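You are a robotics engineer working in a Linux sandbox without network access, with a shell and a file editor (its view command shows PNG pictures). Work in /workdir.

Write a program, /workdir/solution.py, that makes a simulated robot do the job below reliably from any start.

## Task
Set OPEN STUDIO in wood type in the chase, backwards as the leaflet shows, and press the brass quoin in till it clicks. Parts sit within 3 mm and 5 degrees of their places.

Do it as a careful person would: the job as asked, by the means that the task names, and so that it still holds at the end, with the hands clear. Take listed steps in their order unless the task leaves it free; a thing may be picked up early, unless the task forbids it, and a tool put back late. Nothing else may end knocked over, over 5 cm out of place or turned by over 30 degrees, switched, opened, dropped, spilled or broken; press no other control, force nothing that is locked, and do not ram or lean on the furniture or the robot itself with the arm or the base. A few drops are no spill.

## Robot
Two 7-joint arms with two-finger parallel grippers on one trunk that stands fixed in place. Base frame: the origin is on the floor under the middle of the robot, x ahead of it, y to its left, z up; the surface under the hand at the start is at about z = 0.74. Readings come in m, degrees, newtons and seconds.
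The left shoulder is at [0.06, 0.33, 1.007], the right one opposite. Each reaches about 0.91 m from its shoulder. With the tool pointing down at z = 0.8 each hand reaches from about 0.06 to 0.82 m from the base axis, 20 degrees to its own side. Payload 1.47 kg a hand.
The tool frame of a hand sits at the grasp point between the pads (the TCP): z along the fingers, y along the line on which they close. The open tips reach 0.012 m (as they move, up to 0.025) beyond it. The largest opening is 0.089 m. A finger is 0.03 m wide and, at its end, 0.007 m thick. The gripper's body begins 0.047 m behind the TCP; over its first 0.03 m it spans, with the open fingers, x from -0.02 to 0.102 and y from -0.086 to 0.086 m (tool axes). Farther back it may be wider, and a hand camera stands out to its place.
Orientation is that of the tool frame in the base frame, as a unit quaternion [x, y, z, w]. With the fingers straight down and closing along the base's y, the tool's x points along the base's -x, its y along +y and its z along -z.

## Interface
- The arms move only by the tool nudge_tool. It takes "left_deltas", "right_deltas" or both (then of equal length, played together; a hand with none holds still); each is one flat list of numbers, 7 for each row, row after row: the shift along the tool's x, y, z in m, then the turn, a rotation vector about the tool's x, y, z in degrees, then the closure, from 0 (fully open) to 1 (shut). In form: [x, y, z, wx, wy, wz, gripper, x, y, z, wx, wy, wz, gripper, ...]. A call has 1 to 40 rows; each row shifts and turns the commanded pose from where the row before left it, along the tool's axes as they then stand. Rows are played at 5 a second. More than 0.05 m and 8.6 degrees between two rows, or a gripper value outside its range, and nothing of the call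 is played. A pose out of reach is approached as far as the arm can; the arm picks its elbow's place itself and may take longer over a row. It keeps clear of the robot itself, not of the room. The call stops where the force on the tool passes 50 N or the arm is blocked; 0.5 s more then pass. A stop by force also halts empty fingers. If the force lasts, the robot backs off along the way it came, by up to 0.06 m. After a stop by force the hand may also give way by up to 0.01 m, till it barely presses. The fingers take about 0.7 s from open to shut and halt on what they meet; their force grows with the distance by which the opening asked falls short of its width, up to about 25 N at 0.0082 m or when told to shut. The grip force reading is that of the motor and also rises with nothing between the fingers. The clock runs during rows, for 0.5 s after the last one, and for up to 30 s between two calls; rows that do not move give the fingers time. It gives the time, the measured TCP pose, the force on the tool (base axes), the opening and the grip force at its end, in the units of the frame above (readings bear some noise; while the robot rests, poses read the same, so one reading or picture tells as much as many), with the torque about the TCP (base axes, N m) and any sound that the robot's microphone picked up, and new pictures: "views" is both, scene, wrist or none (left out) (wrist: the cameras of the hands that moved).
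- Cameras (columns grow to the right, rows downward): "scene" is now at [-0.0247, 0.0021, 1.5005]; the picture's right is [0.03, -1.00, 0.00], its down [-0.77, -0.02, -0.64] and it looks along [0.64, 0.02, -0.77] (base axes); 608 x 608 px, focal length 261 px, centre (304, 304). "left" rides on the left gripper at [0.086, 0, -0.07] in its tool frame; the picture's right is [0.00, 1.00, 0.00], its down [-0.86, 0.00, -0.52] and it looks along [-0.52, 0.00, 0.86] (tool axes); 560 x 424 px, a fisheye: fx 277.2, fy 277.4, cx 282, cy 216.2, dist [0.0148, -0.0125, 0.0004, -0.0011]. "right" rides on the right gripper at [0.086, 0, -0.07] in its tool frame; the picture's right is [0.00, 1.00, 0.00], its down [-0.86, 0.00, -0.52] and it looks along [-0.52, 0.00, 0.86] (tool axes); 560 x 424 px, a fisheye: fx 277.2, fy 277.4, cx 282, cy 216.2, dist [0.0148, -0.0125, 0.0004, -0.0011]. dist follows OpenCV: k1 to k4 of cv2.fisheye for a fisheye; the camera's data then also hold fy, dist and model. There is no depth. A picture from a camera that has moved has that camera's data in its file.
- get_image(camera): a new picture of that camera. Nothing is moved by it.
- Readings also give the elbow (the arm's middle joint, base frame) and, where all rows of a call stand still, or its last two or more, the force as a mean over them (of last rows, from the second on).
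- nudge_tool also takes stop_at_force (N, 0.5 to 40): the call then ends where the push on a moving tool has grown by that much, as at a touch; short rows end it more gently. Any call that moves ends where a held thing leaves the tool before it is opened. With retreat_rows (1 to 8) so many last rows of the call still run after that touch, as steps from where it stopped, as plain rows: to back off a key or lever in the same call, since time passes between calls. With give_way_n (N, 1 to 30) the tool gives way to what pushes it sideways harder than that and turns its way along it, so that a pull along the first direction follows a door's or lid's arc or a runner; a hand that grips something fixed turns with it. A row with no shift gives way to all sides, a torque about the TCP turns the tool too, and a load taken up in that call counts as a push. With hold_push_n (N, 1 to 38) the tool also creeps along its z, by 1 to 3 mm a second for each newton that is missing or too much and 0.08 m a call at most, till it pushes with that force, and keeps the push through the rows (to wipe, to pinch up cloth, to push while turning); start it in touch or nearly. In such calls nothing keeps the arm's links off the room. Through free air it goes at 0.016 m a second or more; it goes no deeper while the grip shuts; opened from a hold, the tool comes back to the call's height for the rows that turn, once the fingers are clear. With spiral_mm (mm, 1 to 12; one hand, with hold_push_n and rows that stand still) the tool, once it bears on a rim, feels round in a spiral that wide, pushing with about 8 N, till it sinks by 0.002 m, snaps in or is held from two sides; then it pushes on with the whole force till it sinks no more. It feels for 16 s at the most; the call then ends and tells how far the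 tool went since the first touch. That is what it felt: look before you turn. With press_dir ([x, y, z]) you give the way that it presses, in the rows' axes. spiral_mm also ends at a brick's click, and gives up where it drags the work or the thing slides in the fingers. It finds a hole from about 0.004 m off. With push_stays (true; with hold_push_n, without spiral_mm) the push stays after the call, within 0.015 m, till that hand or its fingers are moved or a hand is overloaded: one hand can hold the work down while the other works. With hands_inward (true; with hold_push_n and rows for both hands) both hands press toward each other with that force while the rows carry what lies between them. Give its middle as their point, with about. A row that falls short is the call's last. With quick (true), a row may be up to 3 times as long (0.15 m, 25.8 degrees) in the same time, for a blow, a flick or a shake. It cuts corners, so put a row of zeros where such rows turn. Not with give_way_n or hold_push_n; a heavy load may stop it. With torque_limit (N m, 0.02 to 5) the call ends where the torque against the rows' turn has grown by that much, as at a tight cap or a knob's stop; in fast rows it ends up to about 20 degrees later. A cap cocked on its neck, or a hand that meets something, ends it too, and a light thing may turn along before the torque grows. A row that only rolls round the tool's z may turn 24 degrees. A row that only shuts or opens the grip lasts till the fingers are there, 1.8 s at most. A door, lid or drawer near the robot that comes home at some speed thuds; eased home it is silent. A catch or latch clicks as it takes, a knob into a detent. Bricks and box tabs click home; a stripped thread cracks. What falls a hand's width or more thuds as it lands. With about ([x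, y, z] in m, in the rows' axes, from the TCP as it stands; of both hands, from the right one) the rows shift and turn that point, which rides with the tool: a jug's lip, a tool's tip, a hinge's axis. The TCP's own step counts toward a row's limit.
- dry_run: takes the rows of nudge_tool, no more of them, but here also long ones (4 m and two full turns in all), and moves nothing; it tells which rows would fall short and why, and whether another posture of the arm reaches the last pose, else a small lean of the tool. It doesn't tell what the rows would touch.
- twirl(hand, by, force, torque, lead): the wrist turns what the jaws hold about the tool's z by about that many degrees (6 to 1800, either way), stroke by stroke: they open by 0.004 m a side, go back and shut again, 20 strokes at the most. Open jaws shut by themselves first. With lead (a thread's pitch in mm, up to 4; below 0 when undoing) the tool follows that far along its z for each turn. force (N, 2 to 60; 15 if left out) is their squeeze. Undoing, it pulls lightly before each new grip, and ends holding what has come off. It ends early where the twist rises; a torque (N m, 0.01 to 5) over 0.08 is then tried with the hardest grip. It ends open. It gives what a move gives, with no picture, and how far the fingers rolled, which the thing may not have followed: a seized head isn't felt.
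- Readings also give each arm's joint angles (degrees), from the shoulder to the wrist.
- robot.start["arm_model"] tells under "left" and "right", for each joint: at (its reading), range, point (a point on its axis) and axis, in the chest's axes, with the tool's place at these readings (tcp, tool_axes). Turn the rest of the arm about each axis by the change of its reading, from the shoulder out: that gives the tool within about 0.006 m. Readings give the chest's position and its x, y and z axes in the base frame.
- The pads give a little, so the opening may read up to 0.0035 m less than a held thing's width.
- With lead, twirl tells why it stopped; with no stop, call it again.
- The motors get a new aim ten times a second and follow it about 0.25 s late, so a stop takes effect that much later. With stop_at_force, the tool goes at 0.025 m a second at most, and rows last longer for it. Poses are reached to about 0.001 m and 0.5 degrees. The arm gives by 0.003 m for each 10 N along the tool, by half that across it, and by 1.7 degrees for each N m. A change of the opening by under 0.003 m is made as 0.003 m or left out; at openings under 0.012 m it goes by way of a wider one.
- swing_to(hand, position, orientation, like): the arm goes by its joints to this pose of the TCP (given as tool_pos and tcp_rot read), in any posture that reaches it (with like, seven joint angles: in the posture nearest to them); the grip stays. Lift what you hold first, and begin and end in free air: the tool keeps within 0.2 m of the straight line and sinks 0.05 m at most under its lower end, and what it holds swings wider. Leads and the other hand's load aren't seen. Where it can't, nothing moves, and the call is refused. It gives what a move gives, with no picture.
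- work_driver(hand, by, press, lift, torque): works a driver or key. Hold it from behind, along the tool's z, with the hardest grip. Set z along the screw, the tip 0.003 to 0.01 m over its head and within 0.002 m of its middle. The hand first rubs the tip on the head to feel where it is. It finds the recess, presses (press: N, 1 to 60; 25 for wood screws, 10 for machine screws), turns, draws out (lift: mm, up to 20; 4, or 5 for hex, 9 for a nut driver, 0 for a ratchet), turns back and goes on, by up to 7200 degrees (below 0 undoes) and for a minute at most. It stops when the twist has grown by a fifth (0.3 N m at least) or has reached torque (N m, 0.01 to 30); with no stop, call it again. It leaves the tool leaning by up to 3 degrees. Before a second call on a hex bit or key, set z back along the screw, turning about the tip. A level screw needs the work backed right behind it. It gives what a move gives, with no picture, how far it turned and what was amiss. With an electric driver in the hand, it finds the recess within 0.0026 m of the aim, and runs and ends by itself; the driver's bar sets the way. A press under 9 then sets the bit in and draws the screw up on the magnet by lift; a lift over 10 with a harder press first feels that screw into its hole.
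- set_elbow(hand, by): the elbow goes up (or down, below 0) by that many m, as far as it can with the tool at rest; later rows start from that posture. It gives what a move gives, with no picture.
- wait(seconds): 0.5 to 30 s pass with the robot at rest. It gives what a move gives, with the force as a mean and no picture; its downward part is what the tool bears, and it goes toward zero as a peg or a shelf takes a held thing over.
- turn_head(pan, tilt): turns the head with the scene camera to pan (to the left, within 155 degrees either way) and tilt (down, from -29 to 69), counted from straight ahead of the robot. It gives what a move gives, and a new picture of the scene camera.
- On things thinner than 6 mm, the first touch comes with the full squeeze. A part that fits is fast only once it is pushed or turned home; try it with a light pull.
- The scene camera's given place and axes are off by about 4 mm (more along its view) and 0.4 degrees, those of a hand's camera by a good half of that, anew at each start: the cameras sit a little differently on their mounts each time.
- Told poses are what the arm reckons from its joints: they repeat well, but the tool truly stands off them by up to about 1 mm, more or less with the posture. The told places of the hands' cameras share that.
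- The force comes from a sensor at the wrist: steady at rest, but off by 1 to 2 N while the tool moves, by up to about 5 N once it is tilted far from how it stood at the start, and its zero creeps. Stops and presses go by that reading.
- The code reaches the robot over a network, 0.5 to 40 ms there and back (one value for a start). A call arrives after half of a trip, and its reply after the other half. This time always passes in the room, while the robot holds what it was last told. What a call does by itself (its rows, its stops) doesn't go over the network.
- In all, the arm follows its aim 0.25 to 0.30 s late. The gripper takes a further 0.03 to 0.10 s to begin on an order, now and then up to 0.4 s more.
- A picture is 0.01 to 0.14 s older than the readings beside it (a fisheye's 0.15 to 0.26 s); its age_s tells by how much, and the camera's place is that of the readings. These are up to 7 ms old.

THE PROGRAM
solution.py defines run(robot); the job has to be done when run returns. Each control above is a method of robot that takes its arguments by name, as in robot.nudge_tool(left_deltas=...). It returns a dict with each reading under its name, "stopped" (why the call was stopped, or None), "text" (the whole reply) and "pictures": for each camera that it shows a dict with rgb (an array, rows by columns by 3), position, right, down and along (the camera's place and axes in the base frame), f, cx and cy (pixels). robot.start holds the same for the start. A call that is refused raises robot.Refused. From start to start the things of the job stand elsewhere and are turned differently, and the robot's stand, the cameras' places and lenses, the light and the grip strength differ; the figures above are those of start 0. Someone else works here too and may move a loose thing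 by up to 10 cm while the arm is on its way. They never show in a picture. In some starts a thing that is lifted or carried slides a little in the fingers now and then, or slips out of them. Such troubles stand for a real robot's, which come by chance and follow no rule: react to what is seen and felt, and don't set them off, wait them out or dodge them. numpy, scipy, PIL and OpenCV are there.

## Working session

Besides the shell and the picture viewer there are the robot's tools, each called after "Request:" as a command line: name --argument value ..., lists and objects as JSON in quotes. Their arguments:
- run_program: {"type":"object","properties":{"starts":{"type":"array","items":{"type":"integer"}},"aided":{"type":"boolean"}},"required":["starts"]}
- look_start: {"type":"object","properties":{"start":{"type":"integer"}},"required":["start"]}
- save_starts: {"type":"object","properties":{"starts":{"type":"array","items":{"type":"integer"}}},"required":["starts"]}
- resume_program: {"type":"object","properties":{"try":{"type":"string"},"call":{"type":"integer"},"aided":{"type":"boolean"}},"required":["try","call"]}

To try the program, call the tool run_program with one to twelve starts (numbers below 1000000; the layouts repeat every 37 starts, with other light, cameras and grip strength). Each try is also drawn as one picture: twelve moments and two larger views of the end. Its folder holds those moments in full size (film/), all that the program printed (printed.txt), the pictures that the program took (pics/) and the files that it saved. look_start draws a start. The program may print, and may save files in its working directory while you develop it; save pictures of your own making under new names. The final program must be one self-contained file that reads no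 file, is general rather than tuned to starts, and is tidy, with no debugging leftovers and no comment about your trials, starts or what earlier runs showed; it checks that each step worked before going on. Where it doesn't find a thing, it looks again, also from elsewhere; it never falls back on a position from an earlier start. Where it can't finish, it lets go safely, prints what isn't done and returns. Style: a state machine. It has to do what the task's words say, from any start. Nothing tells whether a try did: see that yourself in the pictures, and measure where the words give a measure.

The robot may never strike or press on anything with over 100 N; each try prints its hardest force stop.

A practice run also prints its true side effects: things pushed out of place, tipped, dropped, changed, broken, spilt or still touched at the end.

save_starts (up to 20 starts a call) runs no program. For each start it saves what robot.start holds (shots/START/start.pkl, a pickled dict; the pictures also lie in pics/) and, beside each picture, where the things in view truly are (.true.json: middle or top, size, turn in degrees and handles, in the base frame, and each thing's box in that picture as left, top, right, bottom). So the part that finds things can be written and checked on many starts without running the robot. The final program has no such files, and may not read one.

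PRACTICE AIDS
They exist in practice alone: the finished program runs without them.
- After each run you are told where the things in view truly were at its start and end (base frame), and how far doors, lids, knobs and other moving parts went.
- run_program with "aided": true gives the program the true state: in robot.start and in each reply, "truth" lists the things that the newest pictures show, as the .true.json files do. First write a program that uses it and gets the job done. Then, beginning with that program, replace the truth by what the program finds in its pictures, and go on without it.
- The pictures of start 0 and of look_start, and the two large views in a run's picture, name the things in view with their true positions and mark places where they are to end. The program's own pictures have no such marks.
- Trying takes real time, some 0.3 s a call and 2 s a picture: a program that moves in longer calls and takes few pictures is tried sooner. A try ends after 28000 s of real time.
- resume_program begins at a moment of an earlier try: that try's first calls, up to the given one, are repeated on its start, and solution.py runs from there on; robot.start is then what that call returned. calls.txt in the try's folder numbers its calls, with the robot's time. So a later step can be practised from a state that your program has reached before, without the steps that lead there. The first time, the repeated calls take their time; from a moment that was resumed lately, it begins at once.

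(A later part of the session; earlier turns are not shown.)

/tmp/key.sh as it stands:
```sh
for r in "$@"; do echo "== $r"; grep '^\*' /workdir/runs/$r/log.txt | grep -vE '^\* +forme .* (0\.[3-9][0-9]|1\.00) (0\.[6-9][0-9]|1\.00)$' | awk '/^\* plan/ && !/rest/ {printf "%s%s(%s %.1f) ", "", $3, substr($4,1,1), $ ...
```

Request:
run_program --starts '[12,14,16,17,18,19,15,7]'

```text
start 12: the program ran to its end; ended at 835 s after 319 calls; force stops 0; side effects: none; picture: runs/013_start12/film.png
truly, at the start (base frame, m): wooden spacer middle [0.554, 0.086, 0.761], turned 73.0 degrees; letter o type middle [0.428, -0.286, 0.752], turned -178.0 degrees; letter p type middle [0.585, 0.222, 0.764], turned 92.0 degrees; letter e type middle [0.601, -0.529, 0.764], turned -49.0 degrees; letter n type middle [0.386, 0.02, 0.752], turned -12.0 degrees; wooden spacer middle [0.642, -0.403, 0.761], turned -117.0 degrees; furniture stick middle [0.408, 0.108, 0.756], turned -28.0 degrees; letter s type middle [0.478, 0.225, 0.764], turned 11.0 degrees; letter t type middle [0.41, -0.087, 0.752], turned 118.0 degrees; letter u type middle [0.732, -0.324, 0.764], turned -41.0 degrees; letter d type middle [0.713, 0.118, 0.764], turned 162.0 degrees; letter i type middle [0.58, -0.317, 0.764], turned -3.0 degrees; letter o type middle [0.434, 0.03, 0.757], turned -11.0 degrees; furniture stick middle [0.724, -0.196, 0.761], turned 77.0 degrees; spring quoin middle [0.415, -0.369, 0.751], turned -3.0 degrees; iron chase middle [0.54, -0.17, 0.759], turned -90.0 degrees
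truly, at the end (base frame, m): wooden spacer middle [0.586, -0.102, 0.765], turned -90.0 degrees; letter o type middle [0.586, -0.213, 0.768], turned 90.0 degrees; letter p type middle [0.586, -0.184, 0.768], turned -90.0 degrees; letter e type middle [0.586, -0.157, 0.768], turned -90.0 degrees; letter n type middle [0.586, -0.128, 0.768], turned 90.0 degrees; wooden spacer middle [0.586, -0.239, 0.765], turned 90.0 degrees; furniture stick middle [0.558, -0.163, 0.77], turned 90.0 degrees; letter s type middle [0.53, -0.236, 0.768], turned -90.0 degrees; letter t type middle [0.53, -0.21, 0.768], turned -90.0 degrees; letter u type middle [0.53, -0.182, 0.768], turned -90.0 degrees; letter d type middle [0.53, -0.152, 0.768], turned -90.0 degrees; letter i type middle [0.53, -0.13, 0.768], turned -90.0 degrees; letter o type middle [0.53, -0.107, 0.768], turned -90.0 degrees; furniture stick middle [0.502, -0.169, 0.765], turned -90.0 degrees; spring quoin middle [0.484, -0.17, 0.767], turned -90.0 degrees; watercolour block middle [0.48, -0.7, 0.748], turned -105.0 degrees
The forme is set and the quoin has clicked.

start 14: the program ran to its end; ended at 884 s after 331 calls; force stops 0; side effects: none; picture: runs/013_start14/film.png
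truly, at the start (base frame, m): wooden spacer middle [0.655, 0.121, 0.761], turned 29.0 degrees; letter o type middle [0.442, -0.366, 0.76], turned -122.0 degrees; letter p type middle [0.555, 0.134, 0.764], turned 154.0 degrees; letter e type middle [0.675, -0.329, 0.764], turned -10.0 degrees; letter n type middle [0.544, 0.277, 0.764], turned 131.0 degrees; wooden spacer middle [0.622, -0.471, 0.761], turned -178.0 degrees; furniture stick middle [0.643, 0.235, 0.761], turned 112.0 degrees; letter s type middle [0.432, 0.256, 0.753], turned -16.0 degrees; letter t type middle [0.534, -0.325, 0.764], turned 1.0 degrees; letter u type middle [0.679, -0.04, 0.764], turned 20.0 degrees; letter d type middle [0.731, 0.044, 0.764], turned 70.0 degrees; letter i type middle [0.458, -0.293, 0.764], turned -6.0 degrees; letter o type middle [0.397, -0.067, 0.752], turned 177.0 degrees; furniture stick middle [0.449, -0.459, 0.76], turned -177.0 degrees; spring quoin middle [0.734, -0.225, 0.763], turned -113.0 degrees; iron chase middle [0.54, -0.12, 0.759], turned -90.0 degrees
truly, at the end (base frame, m): wooden spacer middle [0.586, -0.052, 0.765], turned 90.0 degrees; letter o type middle [0.53, -0.057, 0.768], turned -90.0 degrees; letter p type middle [0.586, -0.134, 0.768], turned -90.0 degrees; letter e type middle [0.586, -0.107, 0.768], turned -90.0 degrees; letter n type middle [0.586, -0.079, 0.768], turned -90.0 degrees; wooden spacer middle [0.586, -0.189, 0.765], turned -90.0 degrees; furniture stick middle [0.558, -0.119, 0.765], turned -90.0 degrees; letter s type middle [0.53, -0.186, 0.768], turned -90.0 degrees; letter t type middle [0.53, -0.16, 0.768], turned -90.0 degrees; letter u type middle [0.53, -0.132, 0.768], turned -90.0 degrees; letter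 d type middle [0.53, -0.102, 0.768], turned -90.0 degrees; letter i type middle [0.53, -0.08, 0.768], turned 90.0 degrees; letter o type middle [0.586, -0.163, 0.768], turned -90.0 degrees; furniture stick middle [0.502, -0.12, 0.765], turned -90.0 degrees; spring quoin middle [0.484, -0.12, 0.767], turned -89.0 degrees; watercolour block middle [0.48, -0.65, 0.748], turned -105.0 degrees
The forme is set and the quoin has clicked.

start 16: the program ran to its end; ended at 823 s after 315 calls; force stops 0; side effects: none; picture: runs/013_start16/film.png
truly, at the start (base frame, m): wooden spacer middle [0.596, 0.353, 0.761], turned -97.0 degrees; letter o type middle [0.605, -0.405, 0.764], turned 65.0 degrees; letter p type middle [0.447, 0.282, 0.752], turned 86.0 degrees; letter e type middle [0.746, -0.311, 0.764], turned -173.0 degrees; letter n type middle [0.452, 0.227, 0.752], turned -31.0 degrees; wooden spacer middle [0.439, -0.059, 0.749], turned 70.0 degrees; furniture stick middle [0.69, 0.3, 0.761], turned 113.0 degrees; letter s type middle [0.744, 0.158, 0.764], turned -171.0 degrees; letter t type middle [0.765, -0.002, 0.764], turned 168.0 degrees; letter u type middle [0.439, -0.278, 0.752], turned -177.0 degrees; letter d type middle [0.567, 0.265, 0.764], turned 80.0 degrees; letter i type middle [0.753, -0.159, 0.764], turned 174.0 degrees; letter o type middle [0.714, 0.081, 0.764], turned -81.0 degrees; furniture stick middle [0.647, -0.215, 0.761], turned 48.0 degrees; spring quoin middle [0.624, 0.152, 0.763], turned -153.0 degrees; iron chase middle [0.59, -0.02, 0.759], turned -90.0 degrees
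truly, at the end (base frame, m): wooden spacer middle [0.636, 0.048, 0.765], turned 90.0 degrees; letter o type middle [0.636, -0.063, 0.768], turned -90.0 degrees; letter p type middle [0.636, -0.034, 0.768], turned -90.0 degrees; letter e type middle [0.636, -0.007, 0.768], turned -90.0 degrees; letter n type middle [0.636, 0.021, 0.768], turned -90.0 degrees; wooden spacer middle [0.636, -0.089, 0.765], turned -90.0 degrees; furniture stick middle [0.608, -0.02, 0.765], turned -90.0 degrees; letter s type middle [0.58, -0.086, 0.768], turned 90.0 degrees; letter t type middle [0.58, -0.06, 0.768], turned -90.0 degrees; letter u type middle [0.58, -0.032, 0.768], turned -90.0 degrees; letter d type middle [0.58, -0.002, 0.768], turned -90.0 degrees; letter i type middle [0.58, 0.02, 0.768], turned -90.0 degrees; letter o type middle [0.58, 0.042, 0.768], turned -90.0 degrees; furniture stick middle [0.552, -0.021, 0.765], turned -90.0 degrees; spring quoin middle [0.534, -0.02, 0.767], turned 90.0 degrees; watercolour block middle [0.53, -0.55, 0.748], turned -105.0 degrees
The forme is set and the quoin has clicked.

start 17: the program ran to its end; ended at 820 s after 316 calls; force stops 0; side effects: none; picture: runs/013_start17/film.png
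truly, at the start (base frame, m): wooden spacer middle [0.527, 0.099, 0.761], turned 136.0 degrees; letter o type middle [0.62, -0.459, 0.764], turned 12.0 degrees; letter p type middle [0.659, 0.314, 0.764], turned 11.0 degrees; letter e type middle [0.71, 0.004, 0.764], turned -88.0 degrees; letter n type middle [0.483, 0.301, 0.757], turned 154.0 degrees; wooden spacer middle [0.463, -0.229, 0.749], turned 53.0 degrees; furniture stick middle [0.69, 0.114, 0.761], turned -14.0 degrees; letter s type middle [0.791, 0.043, 0.764], turned 51.0 degrees; letter t type middle [0.548, -0.361, 0.764], turned -162.0 degrees; letter u type middle [0.713, -0.077, 0.764], turned -76.0 degrees; letter d type middle [0.557, 0.248, 0.764], turned -5.0 degrees; letter i type middle [0.478, -0.313, 0.752], turned -33.0 degrees; letter o type middle [0.628, 0.205, 0.764], turned 42.0 degrees; furniture stick middle [0.683, -0.349, 0.761], turned 76.0 degrees; spring quoin middle [0.763, 0.199, 0.763], turned -73.0 degrees; iron chase middle [0.59, -0.07, 0.759], turned -90.0 degrees
truly, at the end (base frame, m): wooden spacer middle [0.636, -0.139, 0.765], turned -90.0 degrees; letter o type middle [0.636, -0.113, 0.768], turned -90.0 degrees; letter p type middle [0.636, -0.084, 0.768], turned -90.0 degrees; letter e type middle [0.636, -0.057, 0.768], turned -90.0 degrees; letter n type middle [0.636, -0.029, 0.768], turned -90.0 degrees; wooden spacer middle [0.636, -0.001, 0.765], turned -90.0 degrees; furniture stick middle [0.552, -0.069, 0.765], turned 90.0 degrees; letter s type middle [0.58, -0.136, 0.768], turned -90.0 degrees; letter t type middle [0.58, -0.11, 0.768], turned -90.0 degrees; letter u type middle [0.58, -0.082, 0.768], turned -90.0 degrees; letter d type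 middle [0.58, -0.052, 0.768], turned -90.0 degrees; letter i type middle [0.58, -0.03, 0.768], turned -90.0 degrees; letter o type middle [0.58, -0.008, 0.768], turned -90.0 degrees; furniture stick middle [0.608, -0.07, 0.765], turned -90.0 degrees; spring quoin middle [0.534, -0.07, 0.767], turned -90.0 degrees; watercolour block middle [0.53, -0.6, 0.748], turned -105.0 degrees
The forme is set and the quoin has clicked.

start 18: the program ran to its end; ended at 969 s after 363 calls; force stops 0; side effects: none; picture: runs/013_start18/film.png
truly, at the start (base frame, m): wooden spacer middle [0.789, 0.108, 0.761], turned -116.0 degrees; letter o type middle [0.484, -0.3, 0.752], turned 17.0 degrees; letter p type middle [0.511, 0.286, 0.764], turned -63.0 degrees; letter e type middle [0.766, -0.262, 0.764], turned 105.0 degrees; letter n type middle [0.58, 0.218, 0.764], turned 17.0 degrees; wooden spacer middle [0.53, -0.422, 0.761], turned 105.0 degrees; furniture stick middle [0.677, 0.161, 0.761], turned 76.0 degrees; letter s type middle [0.454, 0.173, 0.752], turned -75.0 degrees; letter t type middle [0.778, -0.183, 0.764], turned 136.0 degrees; letter u type middle [0.695, -0.225, 0.764], turned -74.0 degrees; letter d type middle [0.568, 0.102, 0.764], turned -83.0 degrees; letter i type middle [0.524, -0.461, 0.764], turned 85.0 degrees; letter o type middle [0.614, 0.29, 0.764], turned -20.0 degrees; furniture stick middle [0.729, -0.374, 0.761], turned -5.0 degrees; spring quoin middle [0.727, -0.007, 0.763], turned 51.0 degrees; watercolour block middle [0.53, -0.6, 0.748], turned -105.0 degrees
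truly, at the end (base frame, m): wooden spacer middle [0.636, -0.002, 0.765], turned 90.0 degrees; letter o type middle [0.636, -0.113, 0.768], turned -90.0 degrees; letter p type middle [0.636, -0.084, 0.768], turned -90.0 degrees; letter e type middle [0.636, -0.057, 0.768], turned -90.0 degrees; letter n type middle [0.636, -0.029, 0.768], turned -90.0 degrees; wooden spacer middle [0.636, -0.139, 0.765], turned 90.0 degrees; furniture stick middle [0.552, -0.07, 0.765], turned 90.0 degrees; letter s type middle [0.58, -0.136, 0.768], turned 90.0 degrees; letter t type middle [0.58, -0.11, 0.768], turned -90.0 degrees; letter u type middle [0.58, -0.082, 0.768], turned -90.0 degrees; letter d type middle [0.58, -0.052, 0.768], turned -90.0 degrees; letter i type middle [0.58, -0.03, 0.768], turned 90.0 degrees; letter o type middle [0.58, -0.008, 0.768], turned 90.0 degrees; furniture stick middle [0.608, -0.07, 0.765], turned -90.0 degrees; spring quoin middle [0.534, -0.07, 0.767], turned 90.0 degrees; watercolour block middle [0.53, -0.6, 0.748], turned -105.0 degrees
The forme is set and the quoin has clicked.

start 19: the program ran to its end; ended at 2113 s after 721 calls; force stops 0; side effects: none; picture: runs/013_start19/film.png
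truly, at the start (base frame, m): wooden spacer middle [0.72, 0.208, 0.761], turned 57.0 degrees; letter o type middle [0.391, -0.365, 0.752], turned 20.0 degrees; letter p type middle [0.718, -0.023, 0.764], turned -58.0 degrees; letter e type middle [0.74, -0.171, 0.764], turned 147.0 degrees; letter n type middle [0.397, -0.031, 0.752], turned 70.0 degrees; wooden spacer middle [0.48, -0.268, 0.761], turned -104.0 degrees; furniture stick middle [0.523, 0.306, 0.761], turned 7.0 degrees; letter s type middle [0.39, 0.185, 0.752], turned -32.0 degrees; letter t type middle [0.702, -0.094, 0.764], turned 108.0 degrees; letter u type middle [0.511, -0.343, 0.764], turned -3.0 degrees; letter d type middle [0.443, 0.072, 0.76], turned -60.0 degrees; letter i type middle [0.387, -0.217, 0.752], turned 13.0 degrees; letter o type middle [0.606, 0.099, 0.764], turned -88.0 degrees; furniture stick middle [0.699, -0.305, 0.761], turned -151.0 degrees; spring quoin middle [0.404, -0.107, 0.751], turned 56.0 degrees; iron chase middle [0.54, -0.07, 0.759], turned -90.0 degrees
truly, at the end (base frame, m): wooden spacer middle [0.587, -0.002, 0.765], turned -90.0 degrees; letter o type middle [0.587, -0.113, 0.768], turned 90.0 degrees; letter p type middle [0.587, -0.084, 0.768], turned -90.0 degrees; letter e type middle [0.587, -0.057, 0.768], turned -90.0 degrees; letter n type middle [0.587, -0.029, 0.768], turned 90.0 degrees; wooden spacer middle [0.587, -0.139, 0.765], turned 90.0 degrees; furniture stick middle [0.557, -0.07, 0.763], turned -90.0 degrees; letter s type middle [0.527, -0.136, 0.768], turned -90.0 degrees; letter t type middle [0.527, -0.109, 0.768], turned -90.0 degrees; letter u type middle [0.527, -0.081, 0.768], turned -90.0 degrees; letter d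 type middle [0.527, -0.052, 0.768], turned -90.0 degrees; letter i type middle [0.527, -0.03, 0.768], turned 90.0 degrees; letter o type middle [0.527, -0.007, 0.768], turned 90.0 degrees; furniture stick middle [0.499, -0.07, 0.765], turned 90.0 degrees; spring quoin middle [0.363, -0.16, 0.751], turned 51.0 degrees; watercolour block middle [0.48, -0.6, 0.748], turned -105.0 degrees
Not done: the quoin could not be set.

start 15: the program ran to its end; ended at 774 s after 286 calls; force stops 0; side effects: none; picture: runs/013_start15/film.png
truly, at the start (base frame, m): wooden spacer middle [0.563, 0.277, 0.761], turned 17.0 degrees; letter o type middle [0.7, -0.268, 0.764], turned -4.0 degrees; letter p type middle [0.405, -0.009, 0.752], turned 15.0 degrees; letter e type middle [0.549, -0.37, 0.764], turned 153.0 degrees; letter n type middle [0.412, 0.095, 0.752], turned -178.0 degrees; wooden spacer middle [0.674, -0.19, 0.761], turned -145.0 degrees; furniture stick middle [0.689, 0.117, 0.761], turned -168.0 degrees; letter s type middle [0.711, 0.048, 0.764], turned -2.0 degrees; letter t type middle [0.727, -0.347, 0.764], turned -167.0 degrees; letter u type middle [0.443, -0.331, 0.76], turned -68.0 degrees; letter d type middle [0.621, 0.048, 0.764], turned -38.0 degrees; letter i type middle [0.443, -0.506, 0.759], turned -121.0 degrees; letter o type middle [0.408, 0.196, 0.752], turned 170.0 degrees; furniture stick middle [0.573, -0.493, 0.761], turned 27.0 degrees; spring quoin middle [0.418, -0.174, 0.751], turned -132.0 degrees; watercolour block middle [0.48, -0.65, 0.748], turned -105.0 degrees
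truly, at the end (base frame, m): wooden spacer middle [0.586, -0.053, 0.765], turned 90.0 degrees; letter o type middle [0.586, -0.164, 0.768], turned -90.0 degrees; letter p type middle [0.586, -0.134, 0.768], turned -90.0 degrees; letter e type middle [0.586, -0.108, 0.768], turned -90.0 degrees; letter n type middle [0.586, -0.079, 0.768], turned -90.0 degrees; wooden spacer middle [0.586, -0.189, 0.765], turned 90.0 degrees; furniture stick middle [0.502, -0.12, 0.765], turned 90.0 degrees; letter s type middle [0.53, -0.187, 0.768], turned -90.0 degrees; letter t type middle [0.53, -0.16, 0.768], turned -90.0 degrees; letter u type middle [0.53, -0.132, 0.768], turned -90.0 degrees; letter d type middle [0.53, -0.103, 0.768], turned -90.0 degrees; letter i type middle [0.53, -0.081, 0.768], turned -90.0 degrees; letter o type middle [0.53, -0.058, 0.768], turned 90.0 degrees; furniture stick middle [0.558, -0.121, 0.765], turned -90.0 degrees; spring quoin middle [0.484, -0.12, 0.767], turned 90.0 degrees; watercolour block middle [0.48, -0.65, 0.748], turned -105.0 degrees
The forme is set and the quoin has clicked.

start 7: the program ran to its end; ended at 811 s after 322 calls; force stops 0; side effects: none; picture: runs/013_start7/film.png
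truly, at the start (base frame, m): wooden spacer middle [0.413, 0.125, 0.749], turned -155.0 degrees; letter o type middle [0.4, -0.459, 0.752], turned -169.0 degrees; letter p type middle [0.407, 0.052, 0.752], turned -105.0 degrees; letter e type middle [0.461, -0.428, 0.764], turned 6.0 degrees; letter n type middle [0.434, 0.249, 0.752], turned -12.0 degrees; wooden spacer middle [0.584, -0.488, 0.761], turned 69.0 degrees; furniture stick middle [0.581, 0.215, 0.761], turned -46.0 degrees; letter s type middle [0.555, 0.066, 0.764], turned 102.0 degrees; letter t type middle [0.4, -0.133, 0.752], turned -115.0 degrees; letter u type middle [0.673, -0.071, 0.764], turned -80.0 degrees; letter d type middle [0.672, -0.225, 0.764], turned 78.0 degrees; letter i type middle [0.488, -0.486, 0.764], turned 66.0 degrees; letter o type middle [0.654, 0.018, 0.764], turned 11.0 degrees; furniture stick middle [0.681, -0.397, 0.761], turned 170.0 degrees; spring quoin middle [0.557, -0.412, 0.763], turned 139.0 degrees; iron chase middle [0.54, -0.12, 0.759], turned -90.0 degrees
truly, at the end (base frame, m): wooden spacer middle [0.586, -0.052, 0.765], turned -90.0 degrees; letter o type middle [0.586, -0.163, 0.768], turned -90.0 degrees; letter p type middle [0.586, -0.134, 0.768], turned -90.0 degrees; letter e type middle [0.586, -0.107, 0.768], turned -90.0 degrees; letter n type middle [0.586, -0.079, 0.768], turned -90.0 degrees; wooden spacer middle [0.586, -0.189, 0.765], turned -90.0 degrees; furniture stick middle [0.558, -0.12, 0.765], turned 90.0 degrees; letter s type middle [0.53, -0.186, 0.768], turned 90.0 degrees; letter t type middle [0.53, -0.16, 0.768], turned -90.0 degrees; letter u type middle [0.53, -0.132, 0.768], turned -90.0 degrees; letter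 d type middle [0.53, -0.102, 0.768], turned -90.0 degrees; letter i type middle [0.53, -0.08, 0.768], turned 90.0 degrees; letter o type middle [0.53, -0.058, 0.768], turned -90.0 degrees; furniture stick middle [0.502, -0.12, 0.765], turned 90.0 degrees; spring quoin middle [0.484, -0.12, 0.767], turned -90.0 degrees; watercolour block middle [0.48, -0.65, 0.748], turned -105.0 degrees
The forme is set and the quoin has clicked.
```

```bash
cd /workdir; for r in 013_start12 013_start19; do echo == $r; awk '/plan stick/{p=1} p' runs/$r/log.txt | grep -v "forme \(O\|P\|E\|N\|spacer\)\|follow" | cut -c1-170 | head -34; grep "forme stick" runs/$r/log.txt | head -12; done
```

```text
== 013_start12
* plan stick right 2.35 [0.397 0.114 0.755] tool [-28.0   5.0   3.3] tip [0.0 0.0 3.5] 
  approach 128 49s
  seen stick [-4.9  1.2 -6.8] -0.41 0.00 0.73 0.67
  choose 129 50s
  plan_pick 129 50s
* plan stick right 2.17 [0.402 0.111 0.749] tool [-28.1   0.0   0.0] tip [0.0 0.0 3.5] 
  approach 130 51s
  seen stick [-3.3  0.5  5.6] -0.33 3.42 0.87 0.85
  grip 131 52s
  at pick [ 0.401  0.286 -0.006] 
  gap 0.00 [ 0.200  0.000 -0.200]
  carry 134 52s
  in hand [0.212 0.110 0.000] [-0.181  1.197 -0.129] 0.59 0.84 chase True [-0.712  0.321] -90.16
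  insert 135 52s
  drop 12.80
  lower True [-0.026  0.666  0.557]
  slide False [-0.234  0.465  0.158] [-0.200  0.200 -0.800]
  push 140 52s
  lower True [-0.092  0.194 -0.707]
  slide True [-0.0 -6.5 -1.0] [-0.400  0.200 -0.500]
  check 145 52s
  chase True [ 540.0 -171.0] -90.26
    forme stick [-0.001  0.364] -0.32 0.91 0.78
  choose 146 53s
  plan_pick 146 53s
* plan S right 1.39 [0.478 0.226 0.763] tool [-168.3   -0.0   -0.0] tip [-2.0  0.0 -0.0] 
  approach 147 55s
  seen S [ 0.5 -1.6 -0.0] -0.76 0.00 0.71 0.79
  grip 148 55s
  at pick [ 0.188 -0.582  0.039] 
  gap 0.00 [ 0.000  0.100 -0.500]
  carry 151 55s
  in hand [-0.464  0.013 -0.010] [ 0.020 -0.527  0.008] 0.52 0.70 chase True [-1.096  0.428] -90.10
  insert 152 56s
    forme stick [-0.001  0.364] -0.32 0.91 0.78
    forme stick [0.169 1.049] -1.07 0.83 0.78
    forme stick [0.9 1.3] -1.05 0.81 0.79
    forme stick [0.9 1.4] -1.18 0.85 0.81
    forme stick [0.9 1.6] -1.13 0.87 0.74
    forme stick [0.8 1.7] -1.20 0.89 0.77
    forme stick [0.807 0.712] -1.50 0.94 0.72
    forme stick [0.8 1.3] -1.13 0.95 0.80
    forme stick [0.816 0.923] -1.48 0.94 0.84
    forme stick [0.8 1.9] -1.39 0.77 0.65
    forme stick [-0.321 -0.480] -0.08 0.95 0.79
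    forme stick [0.8 2.0] -1.25 0.89 0.79
== 013_start19
* plan stick left 2.17 [0.522 0.305 0.761] tool [-172.8    0.0   -0.0] tip [0.0 0.0 3.5] 
  approach 136 53s
  seen stick [1.3 0.9 0.0] 0.05 0.00 0.99 0.94
  grip 137 54s
  at pick [0.140 0.646 0.351] 
  gap 0.10 [0.300 0.000 0.300]
  carry 140 54s
  in hand [ 0.330  0.097 -0.008] [-0.150  0.007  0.030] 0.85 0.92 chase True [ 0.029 -0.626] -89.96
  insert 141 54s
  drop 12.80
  lower True [-0.145 -0.500  0.007]
  slide False [ 0.760  0.899 -0.193] [-2.1  0.0  0.2]
  push 146 54s
  lower True [0.4 0.1 1.3]
  slide False [0.8 1.0 1.2] [-1.2 -0.1  3.0]
  check 151 54s
  chase True [540.0 -70.5] -89.90
    forme stick [ 1.9 -7.1] -0.02 0.99 0.52
  push 152 55s
  lower True [0.1 1.2 0.2]
  slide True [-0.2 -3.2  0.7] [-0.300 -0.300  0.800]
  check 157 55s
  chase True [540.2 -70.5] -89.95
    forme stick [ 2.3 -0.6] -0.01 0.96 0.47
  choose 158 57s
  plan_pick 158 57s
* plan S left 0.52 [0.388 0.185 0.751] tool [148.5   0.0   0.0] tip [ 0.000  0.000 -0.000] 
  approach 159 59s
  seen S [ 1.2  0.9 -0.0] -0.57 0.00 0.72 0.70
  grip 160 59s
  at pick [-0.438 -0.403  0.244] 
  gap 0.00 [ 0.100 -0.500  0.100]
  carry 163 59s
  in hand [-0.780  0.054 -0.002] [ 0.197 -0.978 -0.112] 0.59 0.70 chase True [-0.9 -1.4] -89.93
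    forme stick [ 1.9 -7.1] -0.02 0.99 0.52
    forme stick [ 2.3 -0.6] -0.01 0.96 0.47
    forme stick [ 2.8 -1.0] 0.27 0.68 0.55
    forme stick [ 3.0 -0.6] 0.23 0.71 0.57
    forme stick [ 3.1 -0.4] 0.05 0.69 0.56
    forme stick [ 2.8 -0.4] 0.11 0.66 0.60
    forme stick [ 2.6 -0.3] 0.25 0.73 0.58
    forme stick [ 2.6 -0.1] 0.12 0.69 0.59
    forme stick [ 0.7 -3.7] 0.34 0.93 0.52
    forme stick [ 0.3 -3.6] 0.30 0.90 0.52
    forme stick [-0.1 -3.6] 0.47 0.89 0.56
    forme stick [-0.0 -3.6] 0.40 0.94 0.52
```

```bash
cd /workdir; sh /tmp/key.sh 013_start12 013_start14 013_start16 013_start17 013_start18 013_start15 013_start7 | cut -c1-220; sh /tmp/key.sh 013_start19 | head -24
```

```text
== 013_start12
* chase [ 0.540 -0.170  0.756] found T P E N O/24 I O S D U spacer spacer stick stick/6 quoin
spacer(r 0.2) O(r 0.1) P(l 1.4) E(r 0.1) N(r 0.1) spacer(r 1.5) stick(r 2.4) stick(r 2.2) S(r 1.4) T(r 0.8) U(r 1.0) 
* plan D left 6.72 [0.713 0.119 0.763] tool [72.0  0.0 -0.0] tip [ 0.0  0.0 -4.5] rest
D(l 0.9) I(r 1.6) O(r 1.6) stick(r 3.4) quoin(r 1.4) 
* touch [-0.0 -0.1  1.7] [89.7 -0.0  0.0]
* heard: snap
* push 22 [ 0.279 -0.242  0.155] [-9.1 -1.3 22.4] 1

== 013_start14
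* chase [ 0.540 -0.120  0.755] found S/90 P N O O/19 I E U T D stick/8 spacer stick spacer quoin
spacer(r 0.2) O(r 0.1) P(r 0.6) 
* lower False [ 0.320 -0.062  0.256]
E(r 0.1) 
* not there
* around 4 S/90 N O/19 I U T D stick/8 stick spacer quoin E
E(r 0.1) N(l 0.1) spacer(l 1.5) stick(l 2.4) 
* plan S left 9.73 [0.435 0.255 0.752] tool [170.3  30.0  -0.0] tip [ 4.0  0.0 -4.5] rest
* not in reach right [169.9 -60.0   0.0] [-170.0   20.0    0.0]
* plan S right 9.10 [0.432 0.255 0.752] tool [-10.1  30.0  -0.0] tip [2.0 0.0 1.5] rest
S(r 0.5) 
* lower False [ 0.567  0.643 -0.086]
T(r 0.8) U(r 1.3) 
* plan D left 8.25 [0.731 0.044 0.763] tool [160.1 -30.0  -0.0] tip [ 0.0  2.0 -0.0] rest
D(l 0.9) I(r 1.6) O(r 1.6) stick(r 2.4) quoin(r 5.8) 
* touch [ 0.3 -0.7  1.7] [89.8 -0.0  0.0]
* heard: snap
* push 22 [ 0.837 -0.453  0.582] [-9.4 -4.3 22.1] 1

== 013_start16
* chase [ 0.589 -0.020  0.756] found N O U P O D E S I T stick spacer spacer stick quoin
spacer(r 0.2) O(r 0.1) 
* in hand [ 0.3  0.0 -3.1] [ 0.1  1.6 -0.0] 0.41 0.71 chase True [-1.4 -0.7] -89.97
P(l 0.2) E(r 0.6) 
* in hand [ 0.587 -0.037  0.008] [-0.1  1.3  0.1] 0.24 0.58 chase True [-0.349  0.631] -90.22
N(l 0.1) spacer(l 1.5) stick(l 2.2) S(l 1.7) T(r 4.0) U(r 0.8) D(l 0.9) I(r 2.6) O(l 1.7) stick(r 2.2) quoin(l 1.4) 
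* touch [ 0.3 -0.2  1.2] [90.0 -0.0  0.0]
* heard: snap
* push 22 [ 0.985 -0.569 -0.085] [-8.8  7.2 22.0] 1

== 013_start17
* chase [ 0.590 -0.070  0.755] found N/28 I P O O T E D U S spacer stick stick spacer quoin
spacer(r 0.2) O(r 0.1) P(l 0.8) E(r 3.8) N(l 0.9) spacer(r 1.5) stick(r 2.2) 
* plan S left 8.96 [0.791 0.043 0.763] tool [-38.8  22.5   0.0] tip [ 0.0  0.0 -1.5] rest
S(r 0.5) T(r 0.8) U(r 2.8) D(l 0.9) I(r 1.6) O(l 0.7) stick(l 2.3) quoin(l 3.6) 
* touch [-0.4 -0.6  1.5] [-90.1  -0.0   0.0]
* heard: snap
* push 22 [-0.045 -1.072  0.365] [-9.4  7.7 22.1] 1

== 013_start18
* chase [ 0.589 -0.070  0.755] found O S D N P O I U E T stick spacer stick spacer quoin
spacer(r 0.2) O(r 0.2) P(l 0.8) 
* lower False [-0.173  0.277 -0.424]
E(r 1.7) N(l 0.1) 
* missed 0.00
N(l 0.3) 
* not there
* around 4 O S D I U T stick stick spacer quoin N
N(l 0.3) 
* plan spacer left 10.12 [0.788 0.108 0.760] tool [153.8 -30.0   0.0] tip [0.0 6.0 2.0] rest
spacer(l 1.5) stick(l 2.6) 
* lost stopped in row 14 (left hand): the held thing left the tool; the commanded pose is now the measured one 0.00
* around 4 O S D I U T stick quoin stick/90
stick(r 2.4) S(r 0.5) T(r 3.3) U(r 0.8) D(r 1.1) I(r 1.6) O(l 0.7) 
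* plan stick left 20.78 [0.584 0.056 0.758] tool [173.6  -0.0  -0.0] tip [ 8.0 -3.0  0.0] rest
* plan stick left 20.78 [0.584 0.056 0.758] tool [173.6  -0.0   0.0] tip [-8.0 -3.0  0.0] rest
* around 4 quoin stick
stick(l 5.3) 
* lost stopped in row 6 (left hand): the held thing left the tool; the commanded pose is now the measured one 0.00
* around 4 quoin stick/12
stick(l 2.5) quoin(r 3.8) 
* touch [ 0.1 -0.1  1.5] [-90.0  -0.0   0.0]
* heard: snap
* push 22 [0.297 0.230 0.180] [-7.9 -6.4 22.0] 1

== 013_start15
* chase [ 0.539 -0.120  0.756] found P N U/22 I/25 O E D O T S stick spacer spacer stick quoin
spacer(r 0.2) O(r 0.1) P(r 0.1) E(r 0.1) N(r 0.1) spacer(l 1.5) stick(r 2.2) S(l 1.7) T(r 1.7) U(r 2.0) D(l 0.9) I(r 2.4) O(r 0.7) stick(l 2.3) quoin(l 1.4) 
* touch [ 0.3 -0.1  1.4] [89.9 -0.0  0.0]
* heard: snap
* push 22 [ 0.898 -0.301  0.172] [-6.4  9.1 21.6] 1

== 013_start7
* chase [ 0.540 -0.120  0.756] found O N E T S I P O D U spacer spacer stick stick quoin
spacer(r 0.2) O(r 0.1) P(r 0.1) E(r 0.1) N(l 0.2) spacer(l 1.5) stick(l 2.4) S(r 0.5) T(r 0.8) U(r 0.9) D(r 0.9) I(r 1.6) O(l 0.9) stick(r 2.2) 
* missed 0.00
stick(r 2.2) 
* not there
* around 4 quoin stick
stick(r 2.2) quoin(r 1.4) 
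* plan quoin right 21.41 [ 0.549 -0.405  0.748] tool [138.6   3.3  -0.1] tip [16.0  4.5  0.0] rest
quoin(r 1.4) 
* touch [0.0 0.3 1.3] [-90.1  -0.0   0.0]
* heard: snap
* push 22 [ 1.016  0.357 -0.041] [-8.8 -5.7 21.6] 1

== 013_start19
* chase [ 0.539 -0.070  0.756] found S N O D/21 I O U T P E spacer stick stick spacer quoin
spacer(r 0.2) 
* met something [-0.7  0.5 -3.4]
spacer(r 0.2) 
* not there
* around 4 S N O D/21 I O U T P E stick stick spacer quoin spacer
spacer(r 0.2) O(r 0.1) 
* lower False [ 0.457  0.017 -0.388]
P(l 1.7) E(r 1.2) N(r 0.1) spacer(l 1.6) stick(l 2.2) S(l 0.5) T(r 1.4) U(r 0.8) D(r 1.5) I(r 1.6) O(l 0.7) stick(r 2.4) quoin(r 1.4) 
* lower False [-0.3  0.2  5.2]
* blocked
* lower False [-0.1 -0.0  5.1]
* blocked
* lower False [-0.1 -0.2  5.1]
* blocked
quoin(r 1.4) 
* lower False [-0.4 -0.1  5.5]
* blocked
quoin(r 1.4) 
* lower False [-0.1 -0.3  6.1]
* blocked
quoin(r 1.4) 
* lower False [0.1 0.2 4.7]
```

```bash
cd /workdir; ls; wc -l src/*.py; cat build.sh; cat src/a_head.py src/b_shapes.py
```

```text
__pycache__
build.sh
build_fault.sh
dev.py
lib0.py
pics
replay.py
runs
shots
show_truth.py
solution.py
src
start0
vis.py
    73 src/a_head.py
   163 src/b_shapes.py
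   133 src/c_picture.py
    84 src/d_fit.py
   578 src/e_bench.py
   198 src/f_arm.py
   261 src/g_plan.py
   543 src/h_main.py
    53 src/survey_dev.py
    37 src/y_fault.py
   116 src/z_dbg.py
  2239 total
cd /workdir && cat src/[a-h]_*.py src/z_dbg.py > solution.py && python3 -m py_compile solution.py && (python3 -m pyflakes solution.py 2>/dev/null; true)
"""Set OPEN STUDIO in wood type in the chase and lock it with the quoin.

Lengths are in metres and angles in degrees unless a name says otherwise.
The chase's frame has x to the right as the compositor sees it, y toward the
head of the forme and z up; a part that is set has the same axes.
"""
import collections
import functools
import itertools
import re

import cv2
import numpy as np
from scipy.spatial.transform import Rotation

MM = 0.001
UP = np.array([0.0, 0.0, 1.0])


def unit(v):
    return v / (np.linalg.norm(v, axis=-1, keepdims=True) + 1e-12)


def turn(axis, degrees):
    """Rotation matrix (or a stack of them) about one axis."""
    vectors = np.multiply.outer(np.radians(degrees), unit(np.asarray(axis, float)))
    return Rotation.from_rotvec(vectors).as_matrix()


def angle_between(a, b):
    return np.degrees(np.arccos(np.clip(np.sum(unit(a) * unit(b), axis=-1), -1, 1)))


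def sample(image, uv):
    """Bilinear values of an image at pixel places of any shape (..., 2)."""
    flat = uv.reshape(-1, 2).astype(np.float32)
    count = len(flat)
    flat = np.vstack([flat, np.zeros((-count % 256 or 256, 2), np.float32)]).reshape(-1, 256, 2)
    values = cv2.remap(image, flat, None, cv2.INTER_LINEAR, borderMode=cv2.BORDER_REPLICATE)
    return values.reshape(-1, *image.shape[2:])[:count].reshape(*uv.shape[:-1], *image.shape[2:])


class Pose:
    """A rigid transform: place p and axes R (as columns)."""

    def __init__(self, p, R=None):
        self.p = np.array(p, float)
        self.R = np.eye(3) if R is None else np.array(R, float)

    def __matmul__(self, other):
        return Pose(self.p + self.R @ other.p, self.R @ other.R)

    def inverse(self):
        return Pose(-self.R.T @ self.p, self.R.T)

    def to_world(self, points):
        return np.asarray(points) @ self.R.T + self.p

    def to_local(self, points):
        return (np.asarray(points) - self.p) @ self.R

    def shifted(self, by):
        return Pose(self.p + by, self.R)

    @property
    def yaw(self):
        return np.degrees(np.arctan2(self.R[1, 0], self.R[0, 0]))

    @property
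    def tilt(self):
        return angle_between(self.R[:, 2], UP)


# ------------------------------------------------------------------ shapes

DARK, PALE, RED, BRASS, GROUND = range(5)
CORNERS = np.array(list(itertools.product((-1, 1), repeat=3)), float)


def along(a, b, spacing, inset=0.0):
    """Evenly spread points between a and b, and their direction."""
    a, b = np.array(a, float), np.array(b, float)
    way = unit(b - a)
    a, b = a + inset * way, b - inset * way
    n = max(2, int(round(np.linalg.norm(b - a) / spacing)))
    return a + np.outer((np.arange(n) + 0.5) / n, b - a), way


class Shape:
    """Edge points to fit to pictures, and face points of known colour."""

    def __init__(self, size):
        self.half = np.array(size, float) / 2
        self.edge = np.zeros((0, 3))
        self.tangent = np.zeros((0, 3))
        self.beside = np.zeros((0, 2, 3))      # normals of the two faces at an edge
        self.to_light = np.zeros((0, 3))       # at the rim of a dark mark: the way out of it
        self.relief = 0.0
        self.spot = np.zeros((0, 3))
        self.normal = np.zeros((0, 3))
        self.area = np.zeros(0)
        self.material = np.zeros(0, int)

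    def add_edges(self, points, tangent, normal_a, normal_b, to_light=(0, 0, 0)):
        def each(v):
            return np.broadcast_to(np.array(v, float), points.shape)
        self.edge = np.vstack([self.edge, points])
        self.tangent = np.vstack([self.tangent, each(tangent)])
        self.beside = np.vstack([self.beside, np.stack([each(normal_a), each(normal_b)], 1)])
        self.to_light = np.vstack([self.to_light, each(to_light)])

    def add_box(self, low, high, spacing):
        middle, half = (np.array(low) + high) / 2, (np.array(high) - low) / 2
        axes = np.eye(3)
        for k, sa, sb in itertools.product(range(3), (-1, 1), (-1, 1)):
            a, b = sa * axes[(k + 1) % 3], sb * axes[(k + 2) % 3]
            ends = [middle + half * (a + b + s * axes[k]) for s in (-1, 1)]
            self.add_edges(*along(*ends, spacing, inset=1 * MM), a, b)

    def add_faces(self, low, high, material, spacing):
        """Spots on a box's faces; spacing is that on its top and that on the others."""
        middle, half = (np.array(low) + high) / 2, (np.array(high) - low) / 2
        for normal in np.vstack([np.eye(3), -np.eye(3)]):
            counts = np.where(normal, 1, np.clip(np.round(2 * half / spacing[int(normal[2] < 1)]), 1, 24))
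            grid = np.array(list(itertools.product(*[(2 * np.arange(n) + 1) / n - 1 for n in counts])))
            self.spot = np.vstack([self.spot, middle + half * (grid + normal)])
            self.normal = np.vstack([self.normal, np.tile(normal, (len(grid), 1))])
            self.area = np.append(self.area, np.full(len(grid), np.prod(2 * half[normal == 0] / MM) / len(grid)))
            self.material = np.append(self.material, np.full(len(grid), material))

    def edges_from(self, eye):
        """Indices and places of the edge points that face an eye (own frame)."""
        sight = unit(eye - self.edge)
        facing = np.einsum('nkj,nj->nk', self.beside, sight).max(1) > 0.12
        points = self.edge.copy()
        # A raised glyph has dark walls: where they face the eye, it ends at their foot.
        points[np.sum(self.to_light * sight, 1) > 0, 2] -= self.relief
        return np.flatnonzero(facing), points[facing]


def arc(x, y, radius, first, last):
    angles = np.radians(np.linspace(first, last, 16))
    return [(x + radius * np.cos(a), y + radius * np.sin(a)) for a in angles]


def glyph_strokes(letter):
    """Centre lines (mm) of a letter's strokes, mirrored as on the type's face."""
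    hook = arc(0, 8.6, 7.6, 160, -55)
    return {
        'O': [arc(0, 6, 10.2, 0, 180) + arc(0, -6, 10.2, 180, 360) + arc(0, 6, 10.2, 0, 10)],
        'P': [[(8.7, -19), (8.7, 19)], [(11.5, 16.2)] + arc(0.3, 7.2, 9, 90, 270) + [(8.7, -1.8)]],
        'E': [[(7.2, -19), (7.2, 19)], [(-10, 16.2), (10, 16.2)], [(-6.8, 0), (10, 0)], [(-10, -16.2), (10, -16.2)]],
        'N': [[(-10.7, -19), (-10.7, 19)], [(10.7, -19), (10.7, 19)], [(-10.5, -17.3), (10.5, 17.3)]],
        'S': [hook + [(-x, -y) for x, y in hook[::-1]]],
        'T': [[(-11, 16.2), (11, 16.2)], [(0, -19), (0, 19)]],
        'U': [[(-9.2, 19)] + arc(0, -7, 9.2, 180, 360) + [(9.2, 19)]],
        'D': [[(9.7, -19), (9.7, 19)],
              [(12.5, 16.2)] + arc(0.8, 5.7, 10.5, 90, 180) + arc(0.8, -5.7, 10.5, 180, 270) + [(12.5, -16.2)]],
        'I': [[(0, -19), (0, 19)]]}[letter]


def glyph_mask(letter):
    """The ink of a letter, drawn at 10 px a millimetre about the middle of 500 px."""
    mask = np.zeros((500, 500), np.uint8)
    for stroke in glyph_strokes(letter):
        line = np.array(stroke, float)
        aside = unit(np.gradient(line, axis=0))[:, ::-1] * (-2.8, 2.8)
        for k in range(len(line) - 1):
            quad = np.vstack([(line + aside)[k:k + 2], (line - aside)[k:k + 2][::-1]])
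            cv2.fillConvexPoly(mask, np.round(quad * 10 + 250).astype(np.int32), 1)
    return mask


def letter_shape(letter, width):
    shape = Shape((width, 42 * MM, 23 * MM))
    shape.relief = 3 * MM
    shape.add_box(-shape.half, shape.half - (0, 0, shape.relief), 1.5 * MM)
    shape.add_faces(-shape.half, shape.half - (0, 0, shape.relief), PALE, (2.8 * MM, 5 * MM))
    ink = glyph_mask(letter)
    inked = (shape.normal[:, 2] > 0) & (sample(ink, shape.spot[:, :2] / MM * 10 + 250) > 0)
    shape.material[inked] = DARK
    shape.spot[inked, 2] += 0.8 * shape.relief
    for outline in cv2.findContours(ink, cv2.RETR_LIST, cv2.CHAIN_APPROX_NONE)[0]:
        rim = np.column_stack([(outline[:, 0] - 250) * 0.1 * MM, np.full(len(outline), shape.half[2])])
        ahead, behind = unit(np.roll(rim, -10, 0) - rim), unit(rim - np.roll(rim, 10, 0))
        keep = (angle_between(ahead, behind) < 25) & (np.arange(len(rim)) % 14 == 0)
        way = unit(ahead + behind)[keep]
        shape.add_edges(rim[keep], way, UP, UP, np.cross(UP, way))
    return shape


def block_shape(size, material):
    shape = Shape(np.array(size) * MM)
    shape.add_box(-shape.half, shape.half, 1.5 * MM)
    shape.add_faces(-shape.half, shape.half, material, (5 * MM, 5 * MM))
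    return shape


def quoin_shape():
    """Two brass cheeks with a dark slit between them."""
    shape = block_shape((56, 20, 22), BRASS)
    for s, side in itertools.product((-1, 1), repeat=2):
        (x, _, z), y = shape.half, side * 1.2 * MM
        shape.add_edges(*along((-x, y, s * z), (x, y, s * z), 1.5 * MM, MM), s * UP, s * UP, (0, side, 0))
        shape.add_edges(*along((s * x, y, -z), (s * x, y, z), 1.5 * MM, MM), (s, 0, 0), (s, 0, 0), (0, side, 0))
    return shape


LETTER_WIDTHS = dict(O=31, P=28, E=25, N=32, S=26, T=27, U=29, D=30, I=14)
SHAPES = {letter: letter_shape(letter, width * MM) for letter, width in LETTER_WIDTHS.items()}
SHAPES.update(spacer=block_shape((20, 42, 18), RED), stick=block_shape((157, 14, 18), RED), quoin=quoin_shape())

FINGER_WIDTH, FINGER_TIP, FINGER_BACK, PAD_LENGTH = 30 * MM, 6.5 * MM, 14.5 * MM, 38 * MM
FULL_GAP = 0.0888


def tip_reach(gap):
    """How far the fingertips stand beyond the TCP; the fingers swing on links."""
    side = 0.03547 - (FULL_GAP - gap) / 2
    return np.sqrt(0.055 ** 2 - side ** 2) - 0.0297


def open_fingers_shape():
    """The outline of the open fingers as the hand's camera sees it (tool frame)."""
    shape = Shape((0.03, 0.1, 0.04))
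    near, tip = (1, 0, 0), (0, 0, 1)
    for s in (-1, 1):
        for a, b, out in (((11, 44.4, 10.5), (-12, 44.4, 10.5), tip),
                          ((-13.7, 44.4, 8), (-13.7, 44.4, -19), (-1, 0, 0)),
                          ((15, 47, 10.5), (15, 50.5, 10.5), tip),
                          ((15, 51.6, 9), (15, 51.6, -4), (0, s, 0))):
            ends = np.array([a, b]) * (1, s, 1) * MM
            shape.add_edges(*along(*ends, 0.8 * MM), near, near, out)
    return shape
```

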